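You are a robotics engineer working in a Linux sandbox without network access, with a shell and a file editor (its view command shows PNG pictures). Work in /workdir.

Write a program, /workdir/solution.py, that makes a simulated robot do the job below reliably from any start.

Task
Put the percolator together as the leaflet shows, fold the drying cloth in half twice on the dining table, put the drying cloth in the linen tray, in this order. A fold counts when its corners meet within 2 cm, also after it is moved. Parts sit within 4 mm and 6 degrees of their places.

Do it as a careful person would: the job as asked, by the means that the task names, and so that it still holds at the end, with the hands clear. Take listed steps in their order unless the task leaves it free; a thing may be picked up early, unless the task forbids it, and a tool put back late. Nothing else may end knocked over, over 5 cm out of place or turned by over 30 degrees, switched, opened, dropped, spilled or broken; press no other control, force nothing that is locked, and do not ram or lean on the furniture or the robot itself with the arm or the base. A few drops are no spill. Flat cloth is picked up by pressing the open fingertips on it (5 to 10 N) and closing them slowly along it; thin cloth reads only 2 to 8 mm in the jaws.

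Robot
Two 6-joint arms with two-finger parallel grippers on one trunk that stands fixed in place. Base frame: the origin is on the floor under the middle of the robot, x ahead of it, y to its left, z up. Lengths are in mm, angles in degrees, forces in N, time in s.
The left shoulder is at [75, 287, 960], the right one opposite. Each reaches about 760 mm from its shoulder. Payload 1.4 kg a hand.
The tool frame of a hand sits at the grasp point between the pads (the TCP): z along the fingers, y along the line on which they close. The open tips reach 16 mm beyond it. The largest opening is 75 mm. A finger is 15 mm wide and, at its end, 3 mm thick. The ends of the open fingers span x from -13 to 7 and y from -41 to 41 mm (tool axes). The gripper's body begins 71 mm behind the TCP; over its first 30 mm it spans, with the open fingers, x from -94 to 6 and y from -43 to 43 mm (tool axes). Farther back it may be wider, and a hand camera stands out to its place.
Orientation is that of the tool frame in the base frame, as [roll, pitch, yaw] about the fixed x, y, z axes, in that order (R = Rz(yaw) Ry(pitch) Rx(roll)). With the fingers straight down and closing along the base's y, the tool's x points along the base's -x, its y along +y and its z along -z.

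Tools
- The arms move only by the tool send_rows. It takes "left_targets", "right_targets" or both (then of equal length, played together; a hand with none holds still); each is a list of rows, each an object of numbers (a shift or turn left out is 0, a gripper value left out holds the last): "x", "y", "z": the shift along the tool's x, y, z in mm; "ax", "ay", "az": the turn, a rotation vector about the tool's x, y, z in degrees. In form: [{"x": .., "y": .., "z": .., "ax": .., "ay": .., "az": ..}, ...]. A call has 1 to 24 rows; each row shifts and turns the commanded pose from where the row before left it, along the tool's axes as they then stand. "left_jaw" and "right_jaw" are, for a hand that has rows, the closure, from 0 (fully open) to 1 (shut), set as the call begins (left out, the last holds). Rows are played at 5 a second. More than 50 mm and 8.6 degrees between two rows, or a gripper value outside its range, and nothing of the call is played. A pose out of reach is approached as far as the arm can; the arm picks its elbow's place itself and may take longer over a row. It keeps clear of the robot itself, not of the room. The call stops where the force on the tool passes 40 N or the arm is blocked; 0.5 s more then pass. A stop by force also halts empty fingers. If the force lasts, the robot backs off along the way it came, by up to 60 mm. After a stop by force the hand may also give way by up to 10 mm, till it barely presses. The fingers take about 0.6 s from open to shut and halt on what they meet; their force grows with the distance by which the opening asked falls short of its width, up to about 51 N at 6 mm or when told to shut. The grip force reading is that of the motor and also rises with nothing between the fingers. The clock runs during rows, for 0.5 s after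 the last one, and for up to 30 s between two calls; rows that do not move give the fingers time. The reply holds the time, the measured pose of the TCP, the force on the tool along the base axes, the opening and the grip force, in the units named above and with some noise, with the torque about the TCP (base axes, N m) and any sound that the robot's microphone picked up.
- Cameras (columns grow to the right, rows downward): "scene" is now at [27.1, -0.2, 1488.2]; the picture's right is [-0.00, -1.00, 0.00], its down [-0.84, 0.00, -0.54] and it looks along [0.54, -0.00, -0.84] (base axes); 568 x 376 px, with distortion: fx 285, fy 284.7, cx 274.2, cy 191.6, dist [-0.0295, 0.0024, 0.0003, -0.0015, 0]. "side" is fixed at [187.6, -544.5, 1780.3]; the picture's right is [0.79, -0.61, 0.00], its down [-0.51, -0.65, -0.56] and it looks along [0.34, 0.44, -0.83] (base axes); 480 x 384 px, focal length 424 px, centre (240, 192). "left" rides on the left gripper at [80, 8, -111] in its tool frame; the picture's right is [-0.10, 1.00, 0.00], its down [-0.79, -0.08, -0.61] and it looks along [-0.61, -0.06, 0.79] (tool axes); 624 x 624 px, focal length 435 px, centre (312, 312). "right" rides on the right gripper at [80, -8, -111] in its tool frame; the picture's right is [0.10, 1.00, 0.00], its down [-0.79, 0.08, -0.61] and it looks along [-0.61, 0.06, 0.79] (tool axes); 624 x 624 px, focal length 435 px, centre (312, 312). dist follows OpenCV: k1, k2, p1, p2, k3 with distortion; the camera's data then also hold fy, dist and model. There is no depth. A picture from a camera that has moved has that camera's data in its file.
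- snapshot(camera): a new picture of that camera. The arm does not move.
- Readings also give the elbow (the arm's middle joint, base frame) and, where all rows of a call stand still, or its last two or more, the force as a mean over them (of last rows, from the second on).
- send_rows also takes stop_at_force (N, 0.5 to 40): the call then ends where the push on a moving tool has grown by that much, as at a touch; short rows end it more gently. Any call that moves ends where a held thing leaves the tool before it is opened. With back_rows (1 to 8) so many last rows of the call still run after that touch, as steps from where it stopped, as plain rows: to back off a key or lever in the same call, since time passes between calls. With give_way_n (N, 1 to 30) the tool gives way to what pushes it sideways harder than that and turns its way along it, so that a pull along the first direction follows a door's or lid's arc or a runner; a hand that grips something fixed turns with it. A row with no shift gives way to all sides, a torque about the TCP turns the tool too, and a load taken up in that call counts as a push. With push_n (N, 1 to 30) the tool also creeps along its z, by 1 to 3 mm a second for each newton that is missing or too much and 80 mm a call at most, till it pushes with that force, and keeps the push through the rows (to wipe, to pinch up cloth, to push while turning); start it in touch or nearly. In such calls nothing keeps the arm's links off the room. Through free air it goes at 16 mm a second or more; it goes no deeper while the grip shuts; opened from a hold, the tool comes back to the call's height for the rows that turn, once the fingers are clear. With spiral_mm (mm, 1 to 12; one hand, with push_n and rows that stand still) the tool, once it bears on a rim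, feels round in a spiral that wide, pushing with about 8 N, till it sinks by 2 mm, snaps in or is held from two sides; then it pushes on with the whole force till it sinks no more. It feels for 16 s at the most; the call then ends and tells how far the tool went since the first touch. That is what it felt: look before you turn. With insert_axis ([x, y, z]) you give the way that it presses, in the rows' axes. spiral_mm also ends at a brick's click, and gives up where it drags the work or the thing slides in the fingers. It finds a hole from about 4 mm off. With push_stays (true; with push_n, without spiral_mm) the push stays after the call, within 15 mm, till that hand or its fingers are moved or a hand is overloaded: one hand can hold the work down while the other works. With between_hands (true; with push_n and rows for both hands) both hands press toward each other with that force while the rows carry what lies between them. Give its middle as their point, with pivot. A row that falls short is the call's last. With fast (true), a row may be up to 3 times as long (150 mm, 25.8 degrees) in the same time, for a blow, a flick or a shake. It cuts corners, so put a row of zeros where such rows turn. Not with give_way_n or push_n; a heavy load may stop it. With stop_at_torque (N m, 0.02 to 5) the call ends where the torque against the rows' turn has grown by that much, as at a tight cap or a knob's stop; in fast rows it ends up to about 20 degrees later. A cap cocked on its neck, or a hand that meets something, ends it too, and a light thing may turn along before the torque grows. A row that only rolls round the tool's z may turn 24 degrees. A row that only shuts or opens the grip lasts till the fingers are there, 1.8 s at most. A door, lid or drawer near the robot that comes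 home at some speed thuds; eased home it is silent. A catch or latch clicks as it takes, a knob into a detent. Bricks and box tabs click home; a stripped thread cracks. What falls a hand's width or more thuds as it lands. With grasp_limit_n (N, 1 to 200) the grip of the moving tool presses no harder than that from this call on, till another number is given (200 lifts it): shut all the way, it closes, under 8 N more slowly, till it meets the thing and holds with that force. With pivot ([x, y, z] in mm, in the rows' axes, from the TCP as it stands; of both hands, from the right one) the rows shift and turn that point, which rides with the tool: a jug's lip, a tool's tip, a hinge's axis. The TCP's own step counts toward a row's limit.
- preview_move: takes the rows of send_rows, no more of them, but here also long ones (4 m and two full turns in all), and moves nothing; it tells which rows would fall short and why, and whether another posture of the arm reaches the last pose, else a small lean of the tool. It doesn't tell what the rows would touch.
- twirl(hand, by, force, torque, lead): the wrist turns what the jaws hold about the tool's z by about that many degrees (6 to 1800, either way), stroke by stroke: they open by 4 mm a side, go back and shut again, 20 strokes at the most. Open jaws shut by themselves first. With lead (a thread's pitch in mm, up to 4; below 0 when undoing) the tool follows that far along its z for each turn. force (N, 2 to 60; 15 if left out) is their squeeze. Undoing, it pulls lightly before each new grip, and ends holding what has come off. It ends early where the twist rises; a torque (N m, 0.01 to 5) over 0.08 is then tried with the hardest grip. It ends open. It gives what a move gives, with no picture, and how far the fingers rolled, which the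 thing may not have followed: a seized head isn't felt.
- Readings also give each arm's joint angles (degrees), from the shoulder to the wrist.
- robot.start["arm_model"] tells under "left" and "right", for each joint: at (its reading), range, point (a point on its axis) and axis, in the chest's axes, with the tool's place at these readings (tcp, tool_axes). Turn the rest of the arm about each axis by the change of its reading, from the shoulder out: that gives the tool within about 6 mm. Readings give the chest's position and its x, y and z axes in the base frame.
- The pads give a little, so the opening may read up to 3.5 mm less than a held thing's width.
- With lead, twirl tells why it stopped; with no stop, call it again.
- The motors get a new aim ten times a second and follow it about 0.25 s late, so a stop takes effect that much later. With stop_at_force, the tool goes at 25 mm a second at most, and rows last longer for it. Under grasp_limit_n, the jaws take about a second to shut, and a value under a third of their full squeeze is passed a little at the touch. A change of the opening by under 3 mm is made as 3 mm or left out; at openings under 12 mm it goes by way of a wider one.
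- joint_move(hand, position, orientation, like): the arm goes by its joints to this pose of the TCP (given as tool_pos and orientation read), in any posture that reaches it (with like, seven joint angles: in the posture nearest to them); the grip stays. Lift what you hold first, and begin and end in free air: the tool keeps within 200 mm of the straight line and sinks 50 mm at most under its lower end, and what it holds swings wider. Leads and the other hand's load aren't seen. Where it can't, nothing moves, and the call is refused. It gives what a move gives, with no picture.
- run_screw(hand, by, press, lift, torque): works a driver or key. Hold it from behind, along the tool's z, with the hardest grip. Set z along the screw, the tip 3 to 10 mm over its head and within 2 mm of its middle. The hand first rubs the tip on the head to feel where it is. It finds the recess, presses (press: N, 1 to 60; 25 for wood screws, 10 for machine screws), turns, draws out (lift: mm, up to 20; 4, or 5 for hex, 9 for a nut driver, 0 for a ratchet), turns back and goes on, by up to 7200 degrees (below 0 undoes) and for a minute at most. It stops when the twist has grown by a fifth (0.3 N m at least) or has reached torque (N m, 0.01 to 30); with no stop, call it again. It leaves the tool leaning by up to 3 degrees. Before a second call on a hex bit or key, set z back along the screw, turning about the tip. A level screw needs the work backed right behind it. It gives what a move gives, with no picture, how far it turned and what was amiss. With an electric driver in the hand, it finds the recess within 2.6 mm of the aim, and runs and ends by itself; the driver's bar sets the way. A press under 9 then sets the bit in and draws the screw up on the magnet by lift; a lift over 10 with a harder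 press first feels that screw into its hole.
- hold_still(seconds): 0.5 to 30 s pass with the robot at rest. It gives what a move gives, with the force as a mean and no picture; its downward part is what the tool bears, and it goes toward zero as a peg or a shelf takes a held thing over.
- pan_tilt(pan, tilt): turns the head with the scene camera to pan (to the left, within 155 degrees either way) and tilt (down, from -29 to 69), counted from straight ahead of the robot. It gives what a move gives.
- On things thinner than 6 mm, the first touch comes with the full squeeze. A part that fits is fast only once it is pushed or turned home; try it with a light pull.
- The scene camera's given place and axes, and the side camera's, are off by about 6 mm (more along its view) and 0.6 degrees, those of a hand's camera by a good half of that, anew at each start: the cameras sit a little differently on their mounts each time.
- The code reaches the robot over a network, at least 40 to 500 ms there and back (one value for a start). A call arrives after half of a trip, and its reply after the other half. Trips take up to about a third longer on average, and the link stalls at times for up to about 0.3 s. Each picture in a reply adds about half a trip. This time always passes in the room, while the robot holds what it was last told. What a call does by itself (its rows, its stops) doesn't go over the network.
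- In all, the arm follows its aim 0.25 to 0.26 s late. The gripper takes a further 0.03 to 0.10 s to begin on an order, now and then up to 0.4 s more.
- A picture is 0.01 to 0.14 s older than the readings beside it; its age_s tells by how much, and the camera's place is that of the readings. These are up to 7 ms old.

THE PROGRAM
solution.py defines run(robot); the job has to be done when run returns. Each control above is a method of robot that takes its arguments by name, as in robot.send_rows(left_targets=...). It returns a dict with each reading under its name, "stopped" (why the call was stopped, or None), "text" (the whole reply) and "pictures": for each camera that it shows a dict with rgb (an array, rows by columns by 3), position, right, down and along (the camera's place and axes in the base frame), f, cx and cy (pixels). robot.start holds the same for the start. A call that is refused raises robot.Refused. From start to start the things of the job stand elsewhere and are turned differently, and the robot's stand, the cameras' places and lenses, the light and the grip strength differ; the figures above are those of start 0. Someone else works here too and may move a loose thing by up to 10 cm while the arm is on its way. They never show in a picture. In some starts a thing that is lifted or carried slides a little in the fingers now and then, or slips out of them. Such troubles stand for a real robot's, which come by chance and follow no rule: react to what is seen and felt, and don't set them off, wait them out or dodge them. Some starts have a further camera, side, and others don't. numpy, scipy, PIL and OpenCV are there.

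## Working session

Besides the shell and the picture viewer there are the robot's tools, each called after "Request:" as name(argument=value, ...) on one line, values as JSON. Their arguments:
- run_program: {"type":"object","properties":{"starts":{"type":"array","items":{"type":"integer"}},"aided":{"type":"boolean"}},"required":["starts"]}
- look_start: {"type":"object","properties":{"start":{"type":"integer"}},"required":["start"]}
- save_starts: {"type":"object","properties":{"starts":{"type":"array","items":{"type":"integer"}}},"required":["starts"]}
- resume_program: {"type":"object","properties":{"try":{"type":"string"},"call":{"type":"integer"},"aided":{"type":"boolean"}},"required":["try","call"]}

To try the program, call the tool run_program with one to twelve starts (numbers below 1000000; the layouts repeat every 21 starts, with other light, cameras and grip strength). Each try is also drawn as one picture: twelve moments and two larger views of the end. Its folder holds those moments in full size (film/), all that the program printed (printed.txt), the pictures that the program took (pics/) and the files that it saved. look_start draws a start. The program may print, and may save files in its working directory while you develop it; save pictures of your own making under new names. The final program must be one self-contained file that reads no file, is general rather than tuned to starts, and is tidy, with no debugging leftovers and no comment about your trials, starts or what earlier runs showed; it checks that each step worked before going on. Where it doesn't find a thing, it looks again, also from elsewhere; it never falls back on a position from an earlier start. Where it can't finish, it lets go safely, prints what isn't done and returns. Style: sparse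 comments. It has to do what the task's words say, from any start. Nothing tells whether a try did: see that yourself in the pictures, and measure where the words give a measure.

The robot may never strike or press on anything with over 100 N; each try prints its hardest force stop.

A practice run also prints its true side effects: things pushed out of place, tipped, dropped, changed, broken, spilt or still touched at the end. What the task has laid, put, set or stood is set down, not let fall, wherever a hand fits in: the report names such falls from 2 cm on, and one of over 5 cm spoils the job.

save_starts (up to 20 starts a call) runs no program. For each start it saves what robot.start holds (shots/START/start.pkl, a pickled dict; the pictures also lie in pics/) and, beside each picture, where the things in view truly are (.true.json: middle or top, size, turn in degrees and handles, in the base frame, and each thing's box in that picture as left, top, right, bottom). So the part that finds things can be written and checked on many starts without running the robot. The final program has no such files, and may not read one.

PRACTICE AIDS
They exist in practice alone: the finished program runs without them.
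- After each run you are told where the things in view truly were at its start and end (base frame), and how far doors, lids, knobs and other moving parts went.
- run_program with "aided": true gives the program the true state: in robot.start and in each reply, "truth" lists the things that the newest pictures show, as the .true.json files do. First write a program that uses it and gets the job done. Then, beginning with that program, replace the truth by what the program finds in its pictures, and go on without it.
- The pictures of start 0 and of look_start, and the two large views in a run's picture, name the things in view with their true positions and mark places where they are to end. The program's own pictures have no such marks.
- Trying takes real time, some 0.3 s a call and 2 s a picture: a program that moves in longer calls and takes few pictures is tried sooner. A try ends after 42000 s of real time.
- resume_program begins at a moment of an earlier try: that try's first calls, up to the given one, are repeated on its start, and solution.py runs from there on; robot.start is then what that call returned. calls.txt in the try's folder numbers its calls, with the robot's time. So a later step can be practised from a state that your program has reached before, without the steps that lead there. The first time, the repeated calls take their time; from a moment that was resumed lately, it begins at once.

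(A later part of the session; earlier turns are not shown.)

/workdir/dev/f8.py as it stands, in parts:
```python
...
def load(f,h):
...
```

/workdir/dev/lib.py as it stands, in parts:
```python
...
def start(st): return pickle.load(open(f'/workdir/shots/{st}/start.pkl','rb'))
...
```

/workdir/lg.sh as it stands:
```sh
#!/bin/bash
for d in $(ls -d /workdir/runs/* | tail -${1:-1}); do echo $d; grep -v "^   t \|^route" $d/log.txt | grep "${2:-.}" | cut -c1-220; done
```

Request:
resume_program(try="013_start2", call=17, aided=true)

```text
start 2: the program ran to its end; ended at 71 s after 32 calls; force stops 0; side effects: drying towel is still touched; picture: runs/066_start2/film.png
truly, at the start (base frame, mm): coffee pot middle [456.0, -267.0, 807.0], turned -1.0 degrees; pump stem middle [338.0, -400.0, 815.0], turned 165.0 degrees; copper spring middle [645.0, -360.0, 760.0], turned 36.0 degrees; coffee filter cup middle [234.0, -426.0, 770.0], turned -76.0 degrees; spreader plate middle [266.0, -219.0, 757.0], turned 1.0 degrees; coffee pot lid middle [470.0, -401.0, 773.0], turned -155.0 degrees; amber knob middle [236.0, -337.0, 765.0], turned 2.0 degrees; drying cloth middle [375.0, 41.0, 751.0], its own corners [[226.0, -164.0, 751.0], [508.0, -166.0, 751.0], [517.0, 237.0, 751.0], [235.0, 239.0, 751.0]], 100% lying open; dining table top [471.0, 30.0, 750.0], turned -90.0 degrees; linen tray top [417.0, 411.0, 757.0], turned -99.0 degrees; leaflet middle [666.0, 38.0, 883.0], turned -87.0 degrees
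truly, at the end (base frame, mm): coffee pot middle [456.0, -267.0, 807.0], turned -1.0 degrees; pump stem middle [338.0, -400.0, 815.0], turned 165.0 degrees; copper spring middle [645.0, -360.0, 760.0], turned 36.0 degrees; coffee filter cup middle [234.0, -426.0, 770.0], turned -76.0 degrees; spreader plate middle [266.0, -219.0, 757.0], turned 1.0 degrees; coffee pot lid middle [470.0, -401.0, 773.0], turned -155.0 degrees; amber knob middle [236.0, -337.0, 765.0], turned 2.0 degrees; drying cloth middle [428.0, 62.0, 753.0], its own corners [[360.0, -146.0, 753.0], [367.0, -140.0, 751.0], [371.0, 262.0, 751.0], [365.0, 256.0, 752.0]], 51% lying open; dining table top [471.0, 30.0, 750.0], turned -90.0 degrees; linen tray top [417.0, 411.0, 757.0], turned -99.0 degrees; linen tray middle [417.0, 411.0, 765.0], turned -99.0 degrees; leaflet middle [666.0, 38.0, 883.0], turned -87.0 degrees
KEEP held 71.2
```

```bash
cd /workdir && ./lg.sh 1 "SHORT\|PAR\|STEP\|RESULT"; tail -2 runs/066*/calls.txt | cut -c1-100; grep -h "joint\|range" -m3 start0/*.txt 2>/dev/null | head -3; python3 -c "
import pickle;s=pickle.load(open('shots/2/start.pkl','rb'));print(s['arm_model']['left']['range'])"
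```

```text
/workdir/runs/066_start2
STEP pressed [0.2 0.3 0.5] [-1.8  0.  12. ]
STEP pinched [3.1 1.3 0.3] [-2.2 -0.2 11. ] WIDTH 2.1
STEP pressed [1.7 0.7 0.1] [-0.2  0.3  9.4]
STEP pinched [ 0.8 -1.4 -0.1] [-1.   0.5  9. ] WIDTH 2.1
STEP held 366.0 58.0 750.0 483.0 215.0 765.0 x [-3  3  3 -3] y [-204 -198  204  198] z [3 1 1 2]
48 70.1 s snapshot
49 71.2 s hold_still
[[-148.0, 173.0], [-88.0, 118.0], [0.0, 0.0], [2.0, 175.0], [-88.0, 88.0], [2.0, 178.0], [-118.0, 118.0]]
```

```bash
cd /workdir; ls dev dev/src; wc -l dev/src/*.py dev/x_*.py
```

```text
dev:
ba.pkl
base0.py
build.py
cams0.pkl
cams_0.pkl
cams_1.pkl
cams_11.pkl
cams_19.pkl
cams_2.pkl
cams_3.pkl
cams_4.pkl
cams_7.pkl
cv.py
e1.py
e2.py
e3.py
e4.py
e5.py
f1.py
f2.py
f3.py
f4.py
f5.py
f6.py
f7.py
f8.py
g1.py
g2.py
hc.py
hp.py
hv.sh
kin.py
lib.py
mont.py
mv.py
ortho.py
queue.json
rv.py
rv.sh
src
sv.sh
t1.py
t2.py
t3.py
t4.py
t5.py
t6.py
t7.py
t8.py
t9.py
vis0.py
x1.py
x10.py
x11.py
x12.py
x13.py
x14.py
x15.py
x16.py
x17.py
x2.py
x3.py
x4.py
x5.py
x6.py
x7.py
x8.py
x9.py
x_aid.py
x_cl.py

dev/src:
a_core.py
a_debug.py
b_vision.py
c_room.py
d_drive.py
f_assemble.py
  207 dev/src/a_core.py
   13 dev/src/a_debug.py
  317 dev/src/b_vision.py
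  123 dev/src/c_room.py
  103 dev/src/d_drive.py
  120 dev/src/f_assemble.py
   13 dev/x_aid.py
  243 dev/x_cl.py
 1139 total
```

```bash
cd /workdir; cat dev/src/a_core.py dev/src/a_debug.py
```

```text
"""Put the percolator together, fold the drying cloth twice and lay it in the linen tray."""
import itertools

import cv2
import numpy as np
from scipy.ndimage import distance_transform_edt
from scipy.spatial.transform import Rotation

TABLE = 750.0
EYE = np.eye(3)
UP = EYE[2]
DEG = np.pi / 180


class Trouble(Exception):
    """A step has failed."""


def rot(vector):
    return Rotation.from_rotvec(np.reshape(vector, (-1, 3))).as_matrix().reshape(np.shape(vector) + (3,))


def rotvec(matrix):
    return Rotation.from_matrix(np.reshape(matrix, (-1, 3, 3))).as_rotvec().reshape(np.shape(matrix)[:-1])


def norm(v):
    return np.linalg.norm(v, axis=-1)


def unit(v):
    return v / (norm(v)[..., None] + 1e-12)


def skew(v):
    return np.cross(EYE, v)


def heading(v):
    return np.arctan2(v[..., 1], v[..., 0]) / DEG


def level(yaw):
    return np.array([np.cos(yaw * DEG), np.sin(yaw * DEG), 0.0])


def facing(yaw, pitch, spin=0.0):
    """Tool axes with the fingers leaning out from straight down by pitch, toward yaw."""
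    turns = [rot(np.multiply.outer(angle, axis) * DEG) for angle, axis in ((yaw, UP), (180.0 - pitch, EYE[1]), (spin, UP))]
    return turns[0] @ turns[1] @ turns[2]


def twists(point, axes):
    """Twists (v, w) of shifts along, and of turns about, three axes through a point."""
    return np.block([[axes, skew(point) @ axes], [np.zeros((3, 3)), axes]])


class Belief:
    """One Gaussian over all that is uncertain: arm errors, camera errors and the places of things."""

    def __init__(self):
        self.mean, self.cov, self.index = np.zeros(0), np.zeros((0, 0)), {}

    def __getitem__(self, name):
        return self.mean[self.index[name]]

    def reset(self, name, mean, spread):
        if name not in self.index:
            self.index[name] = slice(len(self.mean), len(self.mean) + len(spread))
            self.mean, self.cov = np.pad(self.mean, (0, len(spread))), np.pad(self.cov, (0, len(spread)))
        i = self.index[name]
        self.mean[i] = mean
        self.cov[i, :] = self.cov[:, i] = 0
        self.loosen(name, spread)

    def loosen(self, name, spread):
        i = self.index[name]
        self.cov[i, i] += np.diag(np.square(spread))

    def place(self, name, block):
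        """Widen the derivatives by one block to derivatives by the whole state."""
        whole = np.zeros((len(block), len(self.mean)))
        whole[:, self.index[name]] = block
        return whole

    def save(self):
        return self.mean.copy(), self.cov.copy()

    def restore(self, saved):
        self.mean, self.cov = saved[0].copy(), saved[1].copy()

    def update(self, prior, rows, misses):
        """One Gauss-Newton step from the prior; rows and misses are in standard deviations."""
        mean, cov = prior
        basis, rows = np.linalg.qr(rows)
        misses = basis.T @ misses + rows @ (self.mean - mean)
        gain = np.linalg.solve(rows @ cov @ rows.T + np.eye(len(rows)), rows @ cov).T
        keep = np.eye(len(mean)) - gain @ rows
        self.mean, self.cov = mean + gain @ misses, keep @ cov @ keep.T + gain @ gain.T


class Arm:
    """Kinematics of one arm, and where its tool truly is."""

    JOINTS = [0, 1, 3, 4, 5, 6]
    MASSES = np.triu(np.tile([1.2, 1.0, 0.4, 0.4, 0.7], (5, 1)))
    ERRORS = np.r_[np.array([0.4, 0.15, 0.5, 1.4, 1.2, 1.7]) * DEG,      # zero points
                   np.array([0.06, 0.05, 0.3, 0.5, 0.3]) * DEG,          # sag per N m
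                   np.full(5, 0.2 * DEG),                                # backlash
                   4.5, 4.5, 4.0, 0.6 * DEG, 0.7 * DEG,                  # place of the base
                   0.6, 0.6, 0.6]                                        # link lengths
    PLAY = np.r_[np.array([0.09, 0.015, 0.025, 0.04, 0.07, 0.04]) * DEG, 0.2, 0.2, 0.2]

    def __init__(self, side, start, belief):
        self.side, self.belief = side, belief
        self.mirror = 1 if side == "right" else -1
        model, chest = start["arm_model"][side], np.array(start["chest position"])
        self.zero = np.array(model["at"])[self.JOINTS] * DEG
        self.limits = (np.array(model["range"])[self.JOINTS] + [[3, -3], [3, -3], [12, -3], [3, -3], [4, -4], [4, -4]]).T * DEG
        self.points = np.array(model["point"])[self.JOINTS] + chest
        self.axes = unit(np.array(model["axis"])[self.JOINTS])
        self.skews = [skew(axis) for axis in self.axes]
        self.tcp = np.array(model["tcp"]) + chest
        self.tcp_axes = rot(rotvec(np.array(model["tool_axes"]).T))
        self.base = self.points[0]
        self.read(start)
        p, R = picture_pose(start["pictures"][side])
        self.mount = (p - self.p) @ self.R, self.R.T @ R
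        self.aim, self.load = (self.p, self.R), None
        belief.reset(side, 0, self.ERRORS)
        belief.reset(side + " play", 0, self.PLAY)
        belief.reset(side + " mount", 0, [4, 3.5, 4.5] + [0.35 * DEG] * 3)

    def read(self, reply):
        self.p = np.array(reply[self.side + "_tool_pos"])
        self.R = Rotation.from_euler("xyz", reply[self.side + "_orientation"], degrees=True).as_matrix()
        self.q = np.array(reply[self.side + "_joint angles"])[self.JOINTS] * DEG
        self.width = reply[self.side + "_gripper_width"]
        self.force = np.array(reply[self.side + "_ft_force"])
        self.basis = self.error_basis(*self.chain(self.q))

    def chain(self, q):
        """Tool place, tool axes, joint axes and joint points for a batch of joint angles."""
        R, shift, axes, points = np.broadcast_to(EYE, q.shape[:-1] + (3, 3)), 0, [], []
        for i, K in enumerate(self.skews):
            axes.append(R @ self.axes[i])
            points.append(R @ self.points[i] + shift)
            angle = (q[..., i] - self.zero[i])[..., None, None]
            R = R @ (EYE + np.sin(angle) * K + (1 - np.cos(angle)) * (K @ K))
            shift = points[-1] - R @ self.points[i]
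        return R @ self.tcp + shift, R @ self.tcp_axes, np.stack(axes, -2), np.stack(points, -2)

    def error_basis(self, p, R, axes, points):
        """Twists of the tool per unit of each arm error, and per unit of play."""
        joints = np.concatenate([np.cross(points, axes), axes], -1)
        centres = np.concatenate([(points[..., 1:3, :] + points[..., 2:4, :]) / 2, points[..., 4:, :],
                                  (p + R @ [-40, 0, -90])[..., None, :]], -2)
        levers = self.MASSES @ centres - self.MASSES.sum(1)[:, None] * points[..., 1:, :]
        torque = -0.00981 * np.cross(axes[..., 1:, :], levers)[..., 2:]
        links = unit(np.diff(points[..., 1:5, :], axis=-2)) @ np.eye(3, 6)
        base = np.broadcast_to(twists(self.base, EYE).T, joints.shape)
        loaded = joints[..., 1:, :]
        return (np.concatenate([joints, loaded * torque, loaded * np.tanh(torque / 0.05), base[..., :5, :], links], -2),
                np.concatenate([joints, base[..., :3, :]], -2))

    def corrected(self, p, R, basis):
        twist = self.belief[self.side] @ basis[0] + self.belief[self.side + " play"] @ basis[1]
        return p + twist[..., :3] + np.cross(twist[..., 3:], p), rot(twist[..., 3:]) @ R

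    def pose(self):
        return self.corrected(self.p, self.R, self.basis)

    def twist(self):
        return self.belief.place(self.side, self.basis[0].T) + self.belief.place(self.side + " play", self.basis[1].T)

    def true_chain(self, q):
        chain = self.chain(q)
        return self.corrected(*chain[:2], self.error_basis(*chain)) + chain[2:]

    def solve(self, p, R, lever=200.0):
        """Joint angles for a batch of true poses, and by how much they miss; a short lever lets the tool lean."""
        p, R = np.broadcast_arrays(np.asarray(p, float)[..., None], R)
        p = p[..., 0]
        q = np.zeros(p.shape[:-1] + (6,)) + np.array([0, 30, 90, 45, 90, 0]) * DEG
        q[..., 0] = heading(p - 150 * R[..., 2] - self.base) * DEG * self.axes[0, 2]
        for k in range(24):
            p0, R0, axes, points = self.true_chain(q) if k > 5 else self.chain(q)
            miss = np.concatenate([p - p0, lever * rotvec(R @ R0.swapaxes(-1, -2))], -1)[..., None]
            if k > 5 and np.abs(miss).max() < 0.03:
                break
            J = np.concatenate([np.cross(axes, p0[..., None, :] - points), lever * axes], -1)
            pull = (J @ miss)[..., 0]
            J = J * ~((q <= self.limits[0]) & (pull < 0) | (q >= self.limits[1]) & (pull > 0))[..., None]
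            step = np.linalg.solve(J @ J.swapaxes(-1, -2) + 100 * np.eye(6), J @ miss)[..., 0]
            q = np.clip(q + step / np.maximum(1, np.abs(step).max(-1, keepdims=True) / 0.35), *self.limits)
        return q, norm(miss[..., 0])

    def reading_for(self, p, R):
        """What the readings say when the tool is truly at these poses."""
        chain = self.chain(self.solve(p, R)[0])
        true_p, true_R = self.corrected(*chain[:2], self.error_basis(*chain))
        return p + chain[0] - true_p, chain[1] @ true_R.swapaxes(-1, -2) @ R


def picture_pose(picture):
    axes = np.array([picture["right"], picture["down"], picture["along"]], float).T
    return np.array(picture["position"], float), rot(rotvec(axes))
np.set_printoptions(suppress=True,precision=2,linewidth=200,legacy='1.25')  #D
_LOG=[None,0]  #D
def LOG(*a,level=1):  #D
    if _LOG[0] is None: _LOG[0]=open('log.txt','a')  #D
    print(*[round(float(x),2) if isinstance(x,(float,np.floating)) else (' '.join(str(y) for y in x) if isinstance(x,tuple) else x) for x in a],file=_LOG[0],flush=True)  #D
def SHOW(job,view,parts,matches):  #D
    im=view.rgb[...,::-1].copy()  #D
    for b in parts:  #D
        if b.known:  #D
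            o=Outline(view,b,job.covers(view))  #D
            for x in (o.projected()[0] if len(o.points) else []): cv2.circle(im,tuple(np.int32(x*16)),6,(0,0,255) if (matches.get(b.name) or 0)>MATCH else (255,0,255),-1,shift=4)  #D
    _LOG[1]+=1; cv2.imwrite(f'v{_LOG[1]:03d}.jpg',im,[1,92])  #D
    LOG(f'  v{_LOG[1]}',view.name,' '.join(f'{k}:{v:.2f}' for k,v in matches.items() if v is not None))  #D
```

```bash
cd /workdir; cat dev/src/c_room.py dev/src/d_drive.py
```

```text
def box_distance(points, middle, half, yaw=0.0):
    beyond = np.abs((points - middle) @ rot(UP * yaw * DEG)) - half
    return norm(np.maximum(beyond, 0)) + np.minimum(beyond.max(-1), 0)


def polyline(corners, step):
    corners = np.array(corners, float)
    return np.vstack([np.linspace(a, b, int(norm(b - a) / step) + 2) for a, b in zip(corners, corners[1:])])


SPOUT = polyline([(-52, 0, 39), (-68, 0, 62), (-72, 0, 94), (-86, 0, 108)], 9)
HANDLE = polyline([(51, 0, 100), (74, 0, 100), (82, 0, 90), (80, 0, 47), (72, 0, 36), (52, 0, 29)], 9)


def hand_balls(arm, width):
    """Balls (x, y, z, radius) that outline a hand in its tool frame."""
    balls = []
    for z, side in itertools.product((16, 9, 1, -8, -18, -30, -44, -57, -69), (-1, 1)):
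        thick, far = (np.interp(z, Fingers.DEPTHS, v) for v in (Fingers.THICKNESS, Fingers.FAR_SIDE))
        balls += [(x, side * (width / 2 + y), z, 0) for x, y in
                  ((5.4, 0), (5.4, thick), (far, 0), (far, thick), (far / 3, thick), (far / 1.5, thick))]
    balls += [(x, y, -76, 10) for x in (-86, -65, -44, -23, -2) for y in (-36, -12, 12, 36)]
    balls += [(x, y, -102, 16) for x in (-80, -44, -8) for y in (-30, 30)]
    balls += [(-44, 0, -125, 36), (-44, 0, -165, 36), (5, 0, -130, 13), (30, 0, -130, 13), (55, 0, -130, 13)]
    return np.array(balls + [(89, -9 * arm.mirror, -123, 21)])


class Room:
    """What stands about, for keeping the arms clear of it."""

    def __init__(self, belief):
        self.parts = {name: Part(name, belief) for name in SHAPES}
        self.arms = {}
        self.pot_yaw, self.leaflet, self.tray, self.wall = 0.0, None, None, 2000.0

    def standing(self):
        return [part for part in self.parts.values() if part.known and not part.holder]

    def distance(self, points, skip=()):
        """From these points to the nearest thing other than the table."""
        gaps = [box_distance(points, [0, 0, 600], [162, 470, 268]), self.wall - points[..., 0]]
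        for part in self.standing():
            if part not in skip:
                p, R = part.pose()
                gaps.append(part.shape.distance((points - p) @ R))
        if self.parts["pot"].known:
            x, y, z = np.moveaxis((points - self.parts["pot"].at()) @ rot(UP * self.pot_yaw * DEG), -1, 0)
            handle = np.hypot(np.maximum(np.abs(x - 66) - 16, 0), np.maximum(np.abs(z - 65) - 36, 0))
            spout = np.hypot(np.maximum(np.abs(x + 69) - 17, 0), np.maximum(np.abs(z - 73) - 35, 0))
            gaps += [np.hypot(handle, y) - 7, np.hypot(spout, y) - 9]
        if self.leaflet:
            foot, yaw, width = self.leaflet
            x, y, z = np.moveaxis((points - foot) @ rot(UP * yaw * DEG), -1, 0)
            board = np.maximum(np.maximum(0.52 * z - 0.85 * x, -x), z - 262)
            gaps.append(np.hypot(np.maximum(board, 0), np.maximum(np.abs(y) - width / 2, 0)) - 5)
        if self.tray and "tray" not in skip:
            middle, yaw, size = self.tray
            gaps.append(box_distance(points, middle, np.r_[size / 2, 30], yaw))
        return np.min(gaps, 0)

    def balls(self, arm, q, width=None, load=True):
        """Centres and radii of the balls that outline an arm and its load, for a batch of joint angles."""
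        p, R, axes, joints = arm.true_chain(q)
        balls = hand_balls(arm, arm.width if width is None else width)
        if load and arm.load:
            (tool_p, tool_R), (load_p, load_R) = arm.pose(), arm.load.pose()
            skin = np.array([r * level(yaw) + z * UP for r, z in arm.load.shape.section if z == 0 or r > 20
                             for yaw in range(0, 360, 45)])
            balls = np.vstack([balls, np.c_[(skin @ load_R.T + load_p - tool_p) @ tool_R, np.zeros(len(skin))]])
        links = np.concatenate([joints[..., 3:5, :], joints[..., 4:5, :] - 25 * axes[..., 4:5, :] * arm.mirror,
                                (joints[..., 2:3, :] + 2 * joints[..., 3:4, :]) / 3], -2)
        centres = np.concatenate([balls[:, :3] @ R.swapaxes(-1, -2) + p[..., None, :], links], -2)
        return centres, np.r_[balls[:, 3], 45, 38, 38, 42]

    def clearance(self, arm, q, width=None, skip=(), load=True, table=0.0):
        """Least gap between an arm and all else; the fingers' gap to the table counts as greater by `table`."""
        centres, radii = self.balls(arm, q, width, load)
        gaps = np.minimum(self.distance(centres, skip), centres[..., 2] - TABLE + table * (radii == 0)) - radii
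        gaps = np.minimum(gaps, norm((centres - arm.base)[..., :2]) - radii - 32 + np.maximum(centres[..., 2] - 1050, 0))
        other = self.arms["left" if arm.side == "right" else "right"]
        theirs, their_radii = self.balls(other, other.q)
        big, their_big = radii > 15, their_radii > 15
        apart = norm(centres[..., big, None, :] - theirs[their_big]) - radii[big, None] - their_radii[their_big]
        return np.minimum(gaps.min(-1), apart.min((-1, -2)) - 45)

    def route(self, arm, goal, margin=20.0):
        """Joint angles from here to the goal, by way of raised poses where the direct way is not clear."""
        ends, stops = np.array([arm.q, goal]), []
        for q in ends:
            p, R = arm.true_chain(q)[:2]
            inward = unit((arm.base - p) * [1, 1, 0])
            shifts = [up * UP + back * inward for up in (30, 70, 120, 180, 250) for back in (0, 50, 120)]
            stops.append([q] + list(arm.solve(p + np.array(shifts), R, lever=25)[0]))
        allowed = np.minimum(self.clearance(arm, ends) - 0.5, margin)
        tips, known = arm.true_chain(ends)[0], {}

        def leg(a, b):
            if (a, b) not in known:
                first, last = stops[a[0]][a[1]], stops[b[0]][b[1]]
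                qs = np.linspace(first, last, int(np.abs(last - first).max() / 0.03) + 2)
                away = norm(arm.true_chain(qs)[0][:, None] - tips)
                wanted = np.minimum((allowed + 0.25 * np.maximum(away - 25, 0)).min(1), margin)
                known[a, b] = (self.clearance(arm, qs) - wanted).min(), qs
            return known[a, b]

        places = [arm.true_chain(np.array(qs))[0] for qs in stops]
        ways = sorted(itertools.product(range(len(stops[0])), repeat=2), key=lambda w: norm(
            np.diff([tips[0], places[0][w[0]], places[1][w[1]], tips[1]], axis=0)).sum())
        best = -np.inf, None
        for i, j in ways:
            legs, worst = [((0, 0), (0, i)), ((1, j), (1, 0)), ((0, i), (1, j))], np.inf
            for a, b in legs:
                worst = min(worst, leg(a, b)[0]) if worst > best[0] else worst
            if worst > best[0]:
                best = worst, np.vstack([leg(*legs[k])[1] for k in (0, 2, 1)])
            if worst >= 0:
                break
        LOG("route", i, j, round(best[0], 1), allowed)  #D
        if best[0] < -0.8 * margin:
            raise Trouble(f"no clear way for the {arm.side} arm")
        return best[1]


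def between(start, goal, step, turn=7.5):
    """Poses along the straight way to the goal, at most a step and a turn apart."""
    swing = rotvec(goal[1] @ start[1].T)
    count = int(max(norm(goal[0] - start[0]) / step, norm(swing) / DEG / turn)) + 1
    return [(start[0] + (goal[0] - start[0]) * k / count, rot(swing * k / count) @ start[1]) for k in range(1, count + 1)]


class Driver:
    """Moves the arms in true coordinates and takes the pictures."""

    def __init__(self, robot):
        self.robot, self.belief = robot, Belief()
        self.room = Room(self.belief)
        self.room.arms = self.arms = {side: Arm(side, robot.start, self.belief) for side in ("left", "right")}
        self.left, self.right, self.parts = self.arms["left"], self.arms["right"], self.room.parts
        self.fingers = {side: Fingers(arm) for side, arm in self.arms.items()}

    def take(self, reply):
        for arm in self.arms.values():
            arm.read(reply)
            if reply["stopped"] or norm(arm.aim[0] - arm.p) > 10 or norm(rotvec(arm.aim[1] @ arm.R.T)) > 3 * DEG:
                arm.aim = arm.p, arm.R
        self.reply = reply  #D
        if "short" in reply["text"]: LOG("SHORT", " | ".join(l for l in reply["text"].splitlines() if "short" in l)[:600])  #D
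        LOG("   t", reply["time"], reply["stopped"] or "", *[(a.side[0], a.pose()[0].round(1), a.force, a.width) for a in self.busy], level=2)  #D
        return reply["stopped"]

    def play(self, paths, rest=1, **options):
        """Send the arms through these poses, given as the readings count; says why they stopped, if they did."""
        count, rows = max(map(len, paths.values())) + rest, {}
        self.busy = list(paths)  #D
        for arm, path in paths.items():
            path = [arm.aim] + list(path)
            path += path[-1:] * (count + 1 - len(path))
            rows[arm] = [(dict(zip(("x", "y", "z", "ax", "ay", "az"),
                                   map(float, np.r_[(b[0] - a[0]) @ a[1], rotvec(a[1].T @ b[1]) / DEG]))), b)
                         for a, b in zip(path, path[1:])]
        for k in range(0, count, 24):
            for arm in rows:
                arm.aim = rows[arm][k:k + 24][-1][1]
            targets = {arm.side + "_targets": [row for row, _ in rows[arm][k:k + 24]] for arm in rows}
            stopped = self.take(self.robot.send_rows(**targets, **options))
            if stopped:
                return stopped
        return None

    def glide(self, arm, p, R, step=30.0, **options):
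        """Straight to a true pose."""
        return self.play({arm: between(arm.aim, arm.reading_for(p, R), step)}, **options)

    def nudge(self, arm, shift, turn=np.zeros(3), step=20.0, **options):
        """Move by this much from where the tool has got to."""
        arm.aim = arm.p, arm.R
        return self.play({arm: between(arm.aim, (arm.p + shift, rot(turn) @ arm.R), step)}, **options)

    def settle(self, arm, p, R, within=1.0, tries=4):
        for _ in range(tries):
            now_p, now_R = arm.pose()
            turn = rotvec(R @ now_R.T)
            if norm(p - now_p) < within and norm(turn) < within * DEG or self.nudge(arm, p - now_p, turn):
                return

    def travel(self, arm, p, R, lever=200.0):
        """To a true pose by a clear way."""
        self.follow(arm, self.room.route(arm, arm.solve(p, R, lever)[0]))

    def follow(self, arm, qs):
        poses, path, step = list(zip(*arm.chain(qs)[:2])), [arm.aim], 32 if arm.load else 45
        for pose, after in zip(poses, poses[1:] + [None]):
            if after is None or len(between(path[-1], after, step)) > 1:
                path += between(path[-1], pose, step + 3, 8.3)
        stopped = self.play({arm: path[1:]})
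        if stopped:
            raise Trouble(f"the {arm.side} arm was stopped on its way: {stopped}")

    def jaws(self, arm, width, rest=3, **options):
        return self.play({arm: []}, rest, **{arm.side + "_jaw": float(np.clip(1 - width / 75, 0, 1))}, **options)

    def view(self, camera):
        picture = self.robot.snapshot(camera=camera)["pictures"][camera]
        return View(picture, camera, self.belief, self.arms.get(camera))

    def covers(self, view):
        return [part for part in self.parts.values() if part.known] + ([self.fingers[view.name]] if view.arm else [])

    def look(self, arm, *names):
        """Fit the named parts, or all, to a new picture of this hand."""
        view = self.view(arm.side)
        parts = [self.parts[name] for name in names or ("pot", "lid", "cup", "plate", "stem", "knob", "spring")]
        matches = track(view, [part for part in parts if part.known], self.covers(view))
        SHOW(self, view, parts, matches)  #D
        return matches

    def calibrate(self, arm, widths=(75, 48, 24)):
        """Find how the hand's camera sits, from its own fingers."""
        for width in widths:
            if abs(arm.width - width) > 3:
                self.jaws(arm, width, rest=5)
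            view = self.view(arm.side)
            match = track(view, [self.fingers[arm.side]], [])
            LOG("calibrate", arm.side, match, self.belief[arm.side + " mount"])  #D
```

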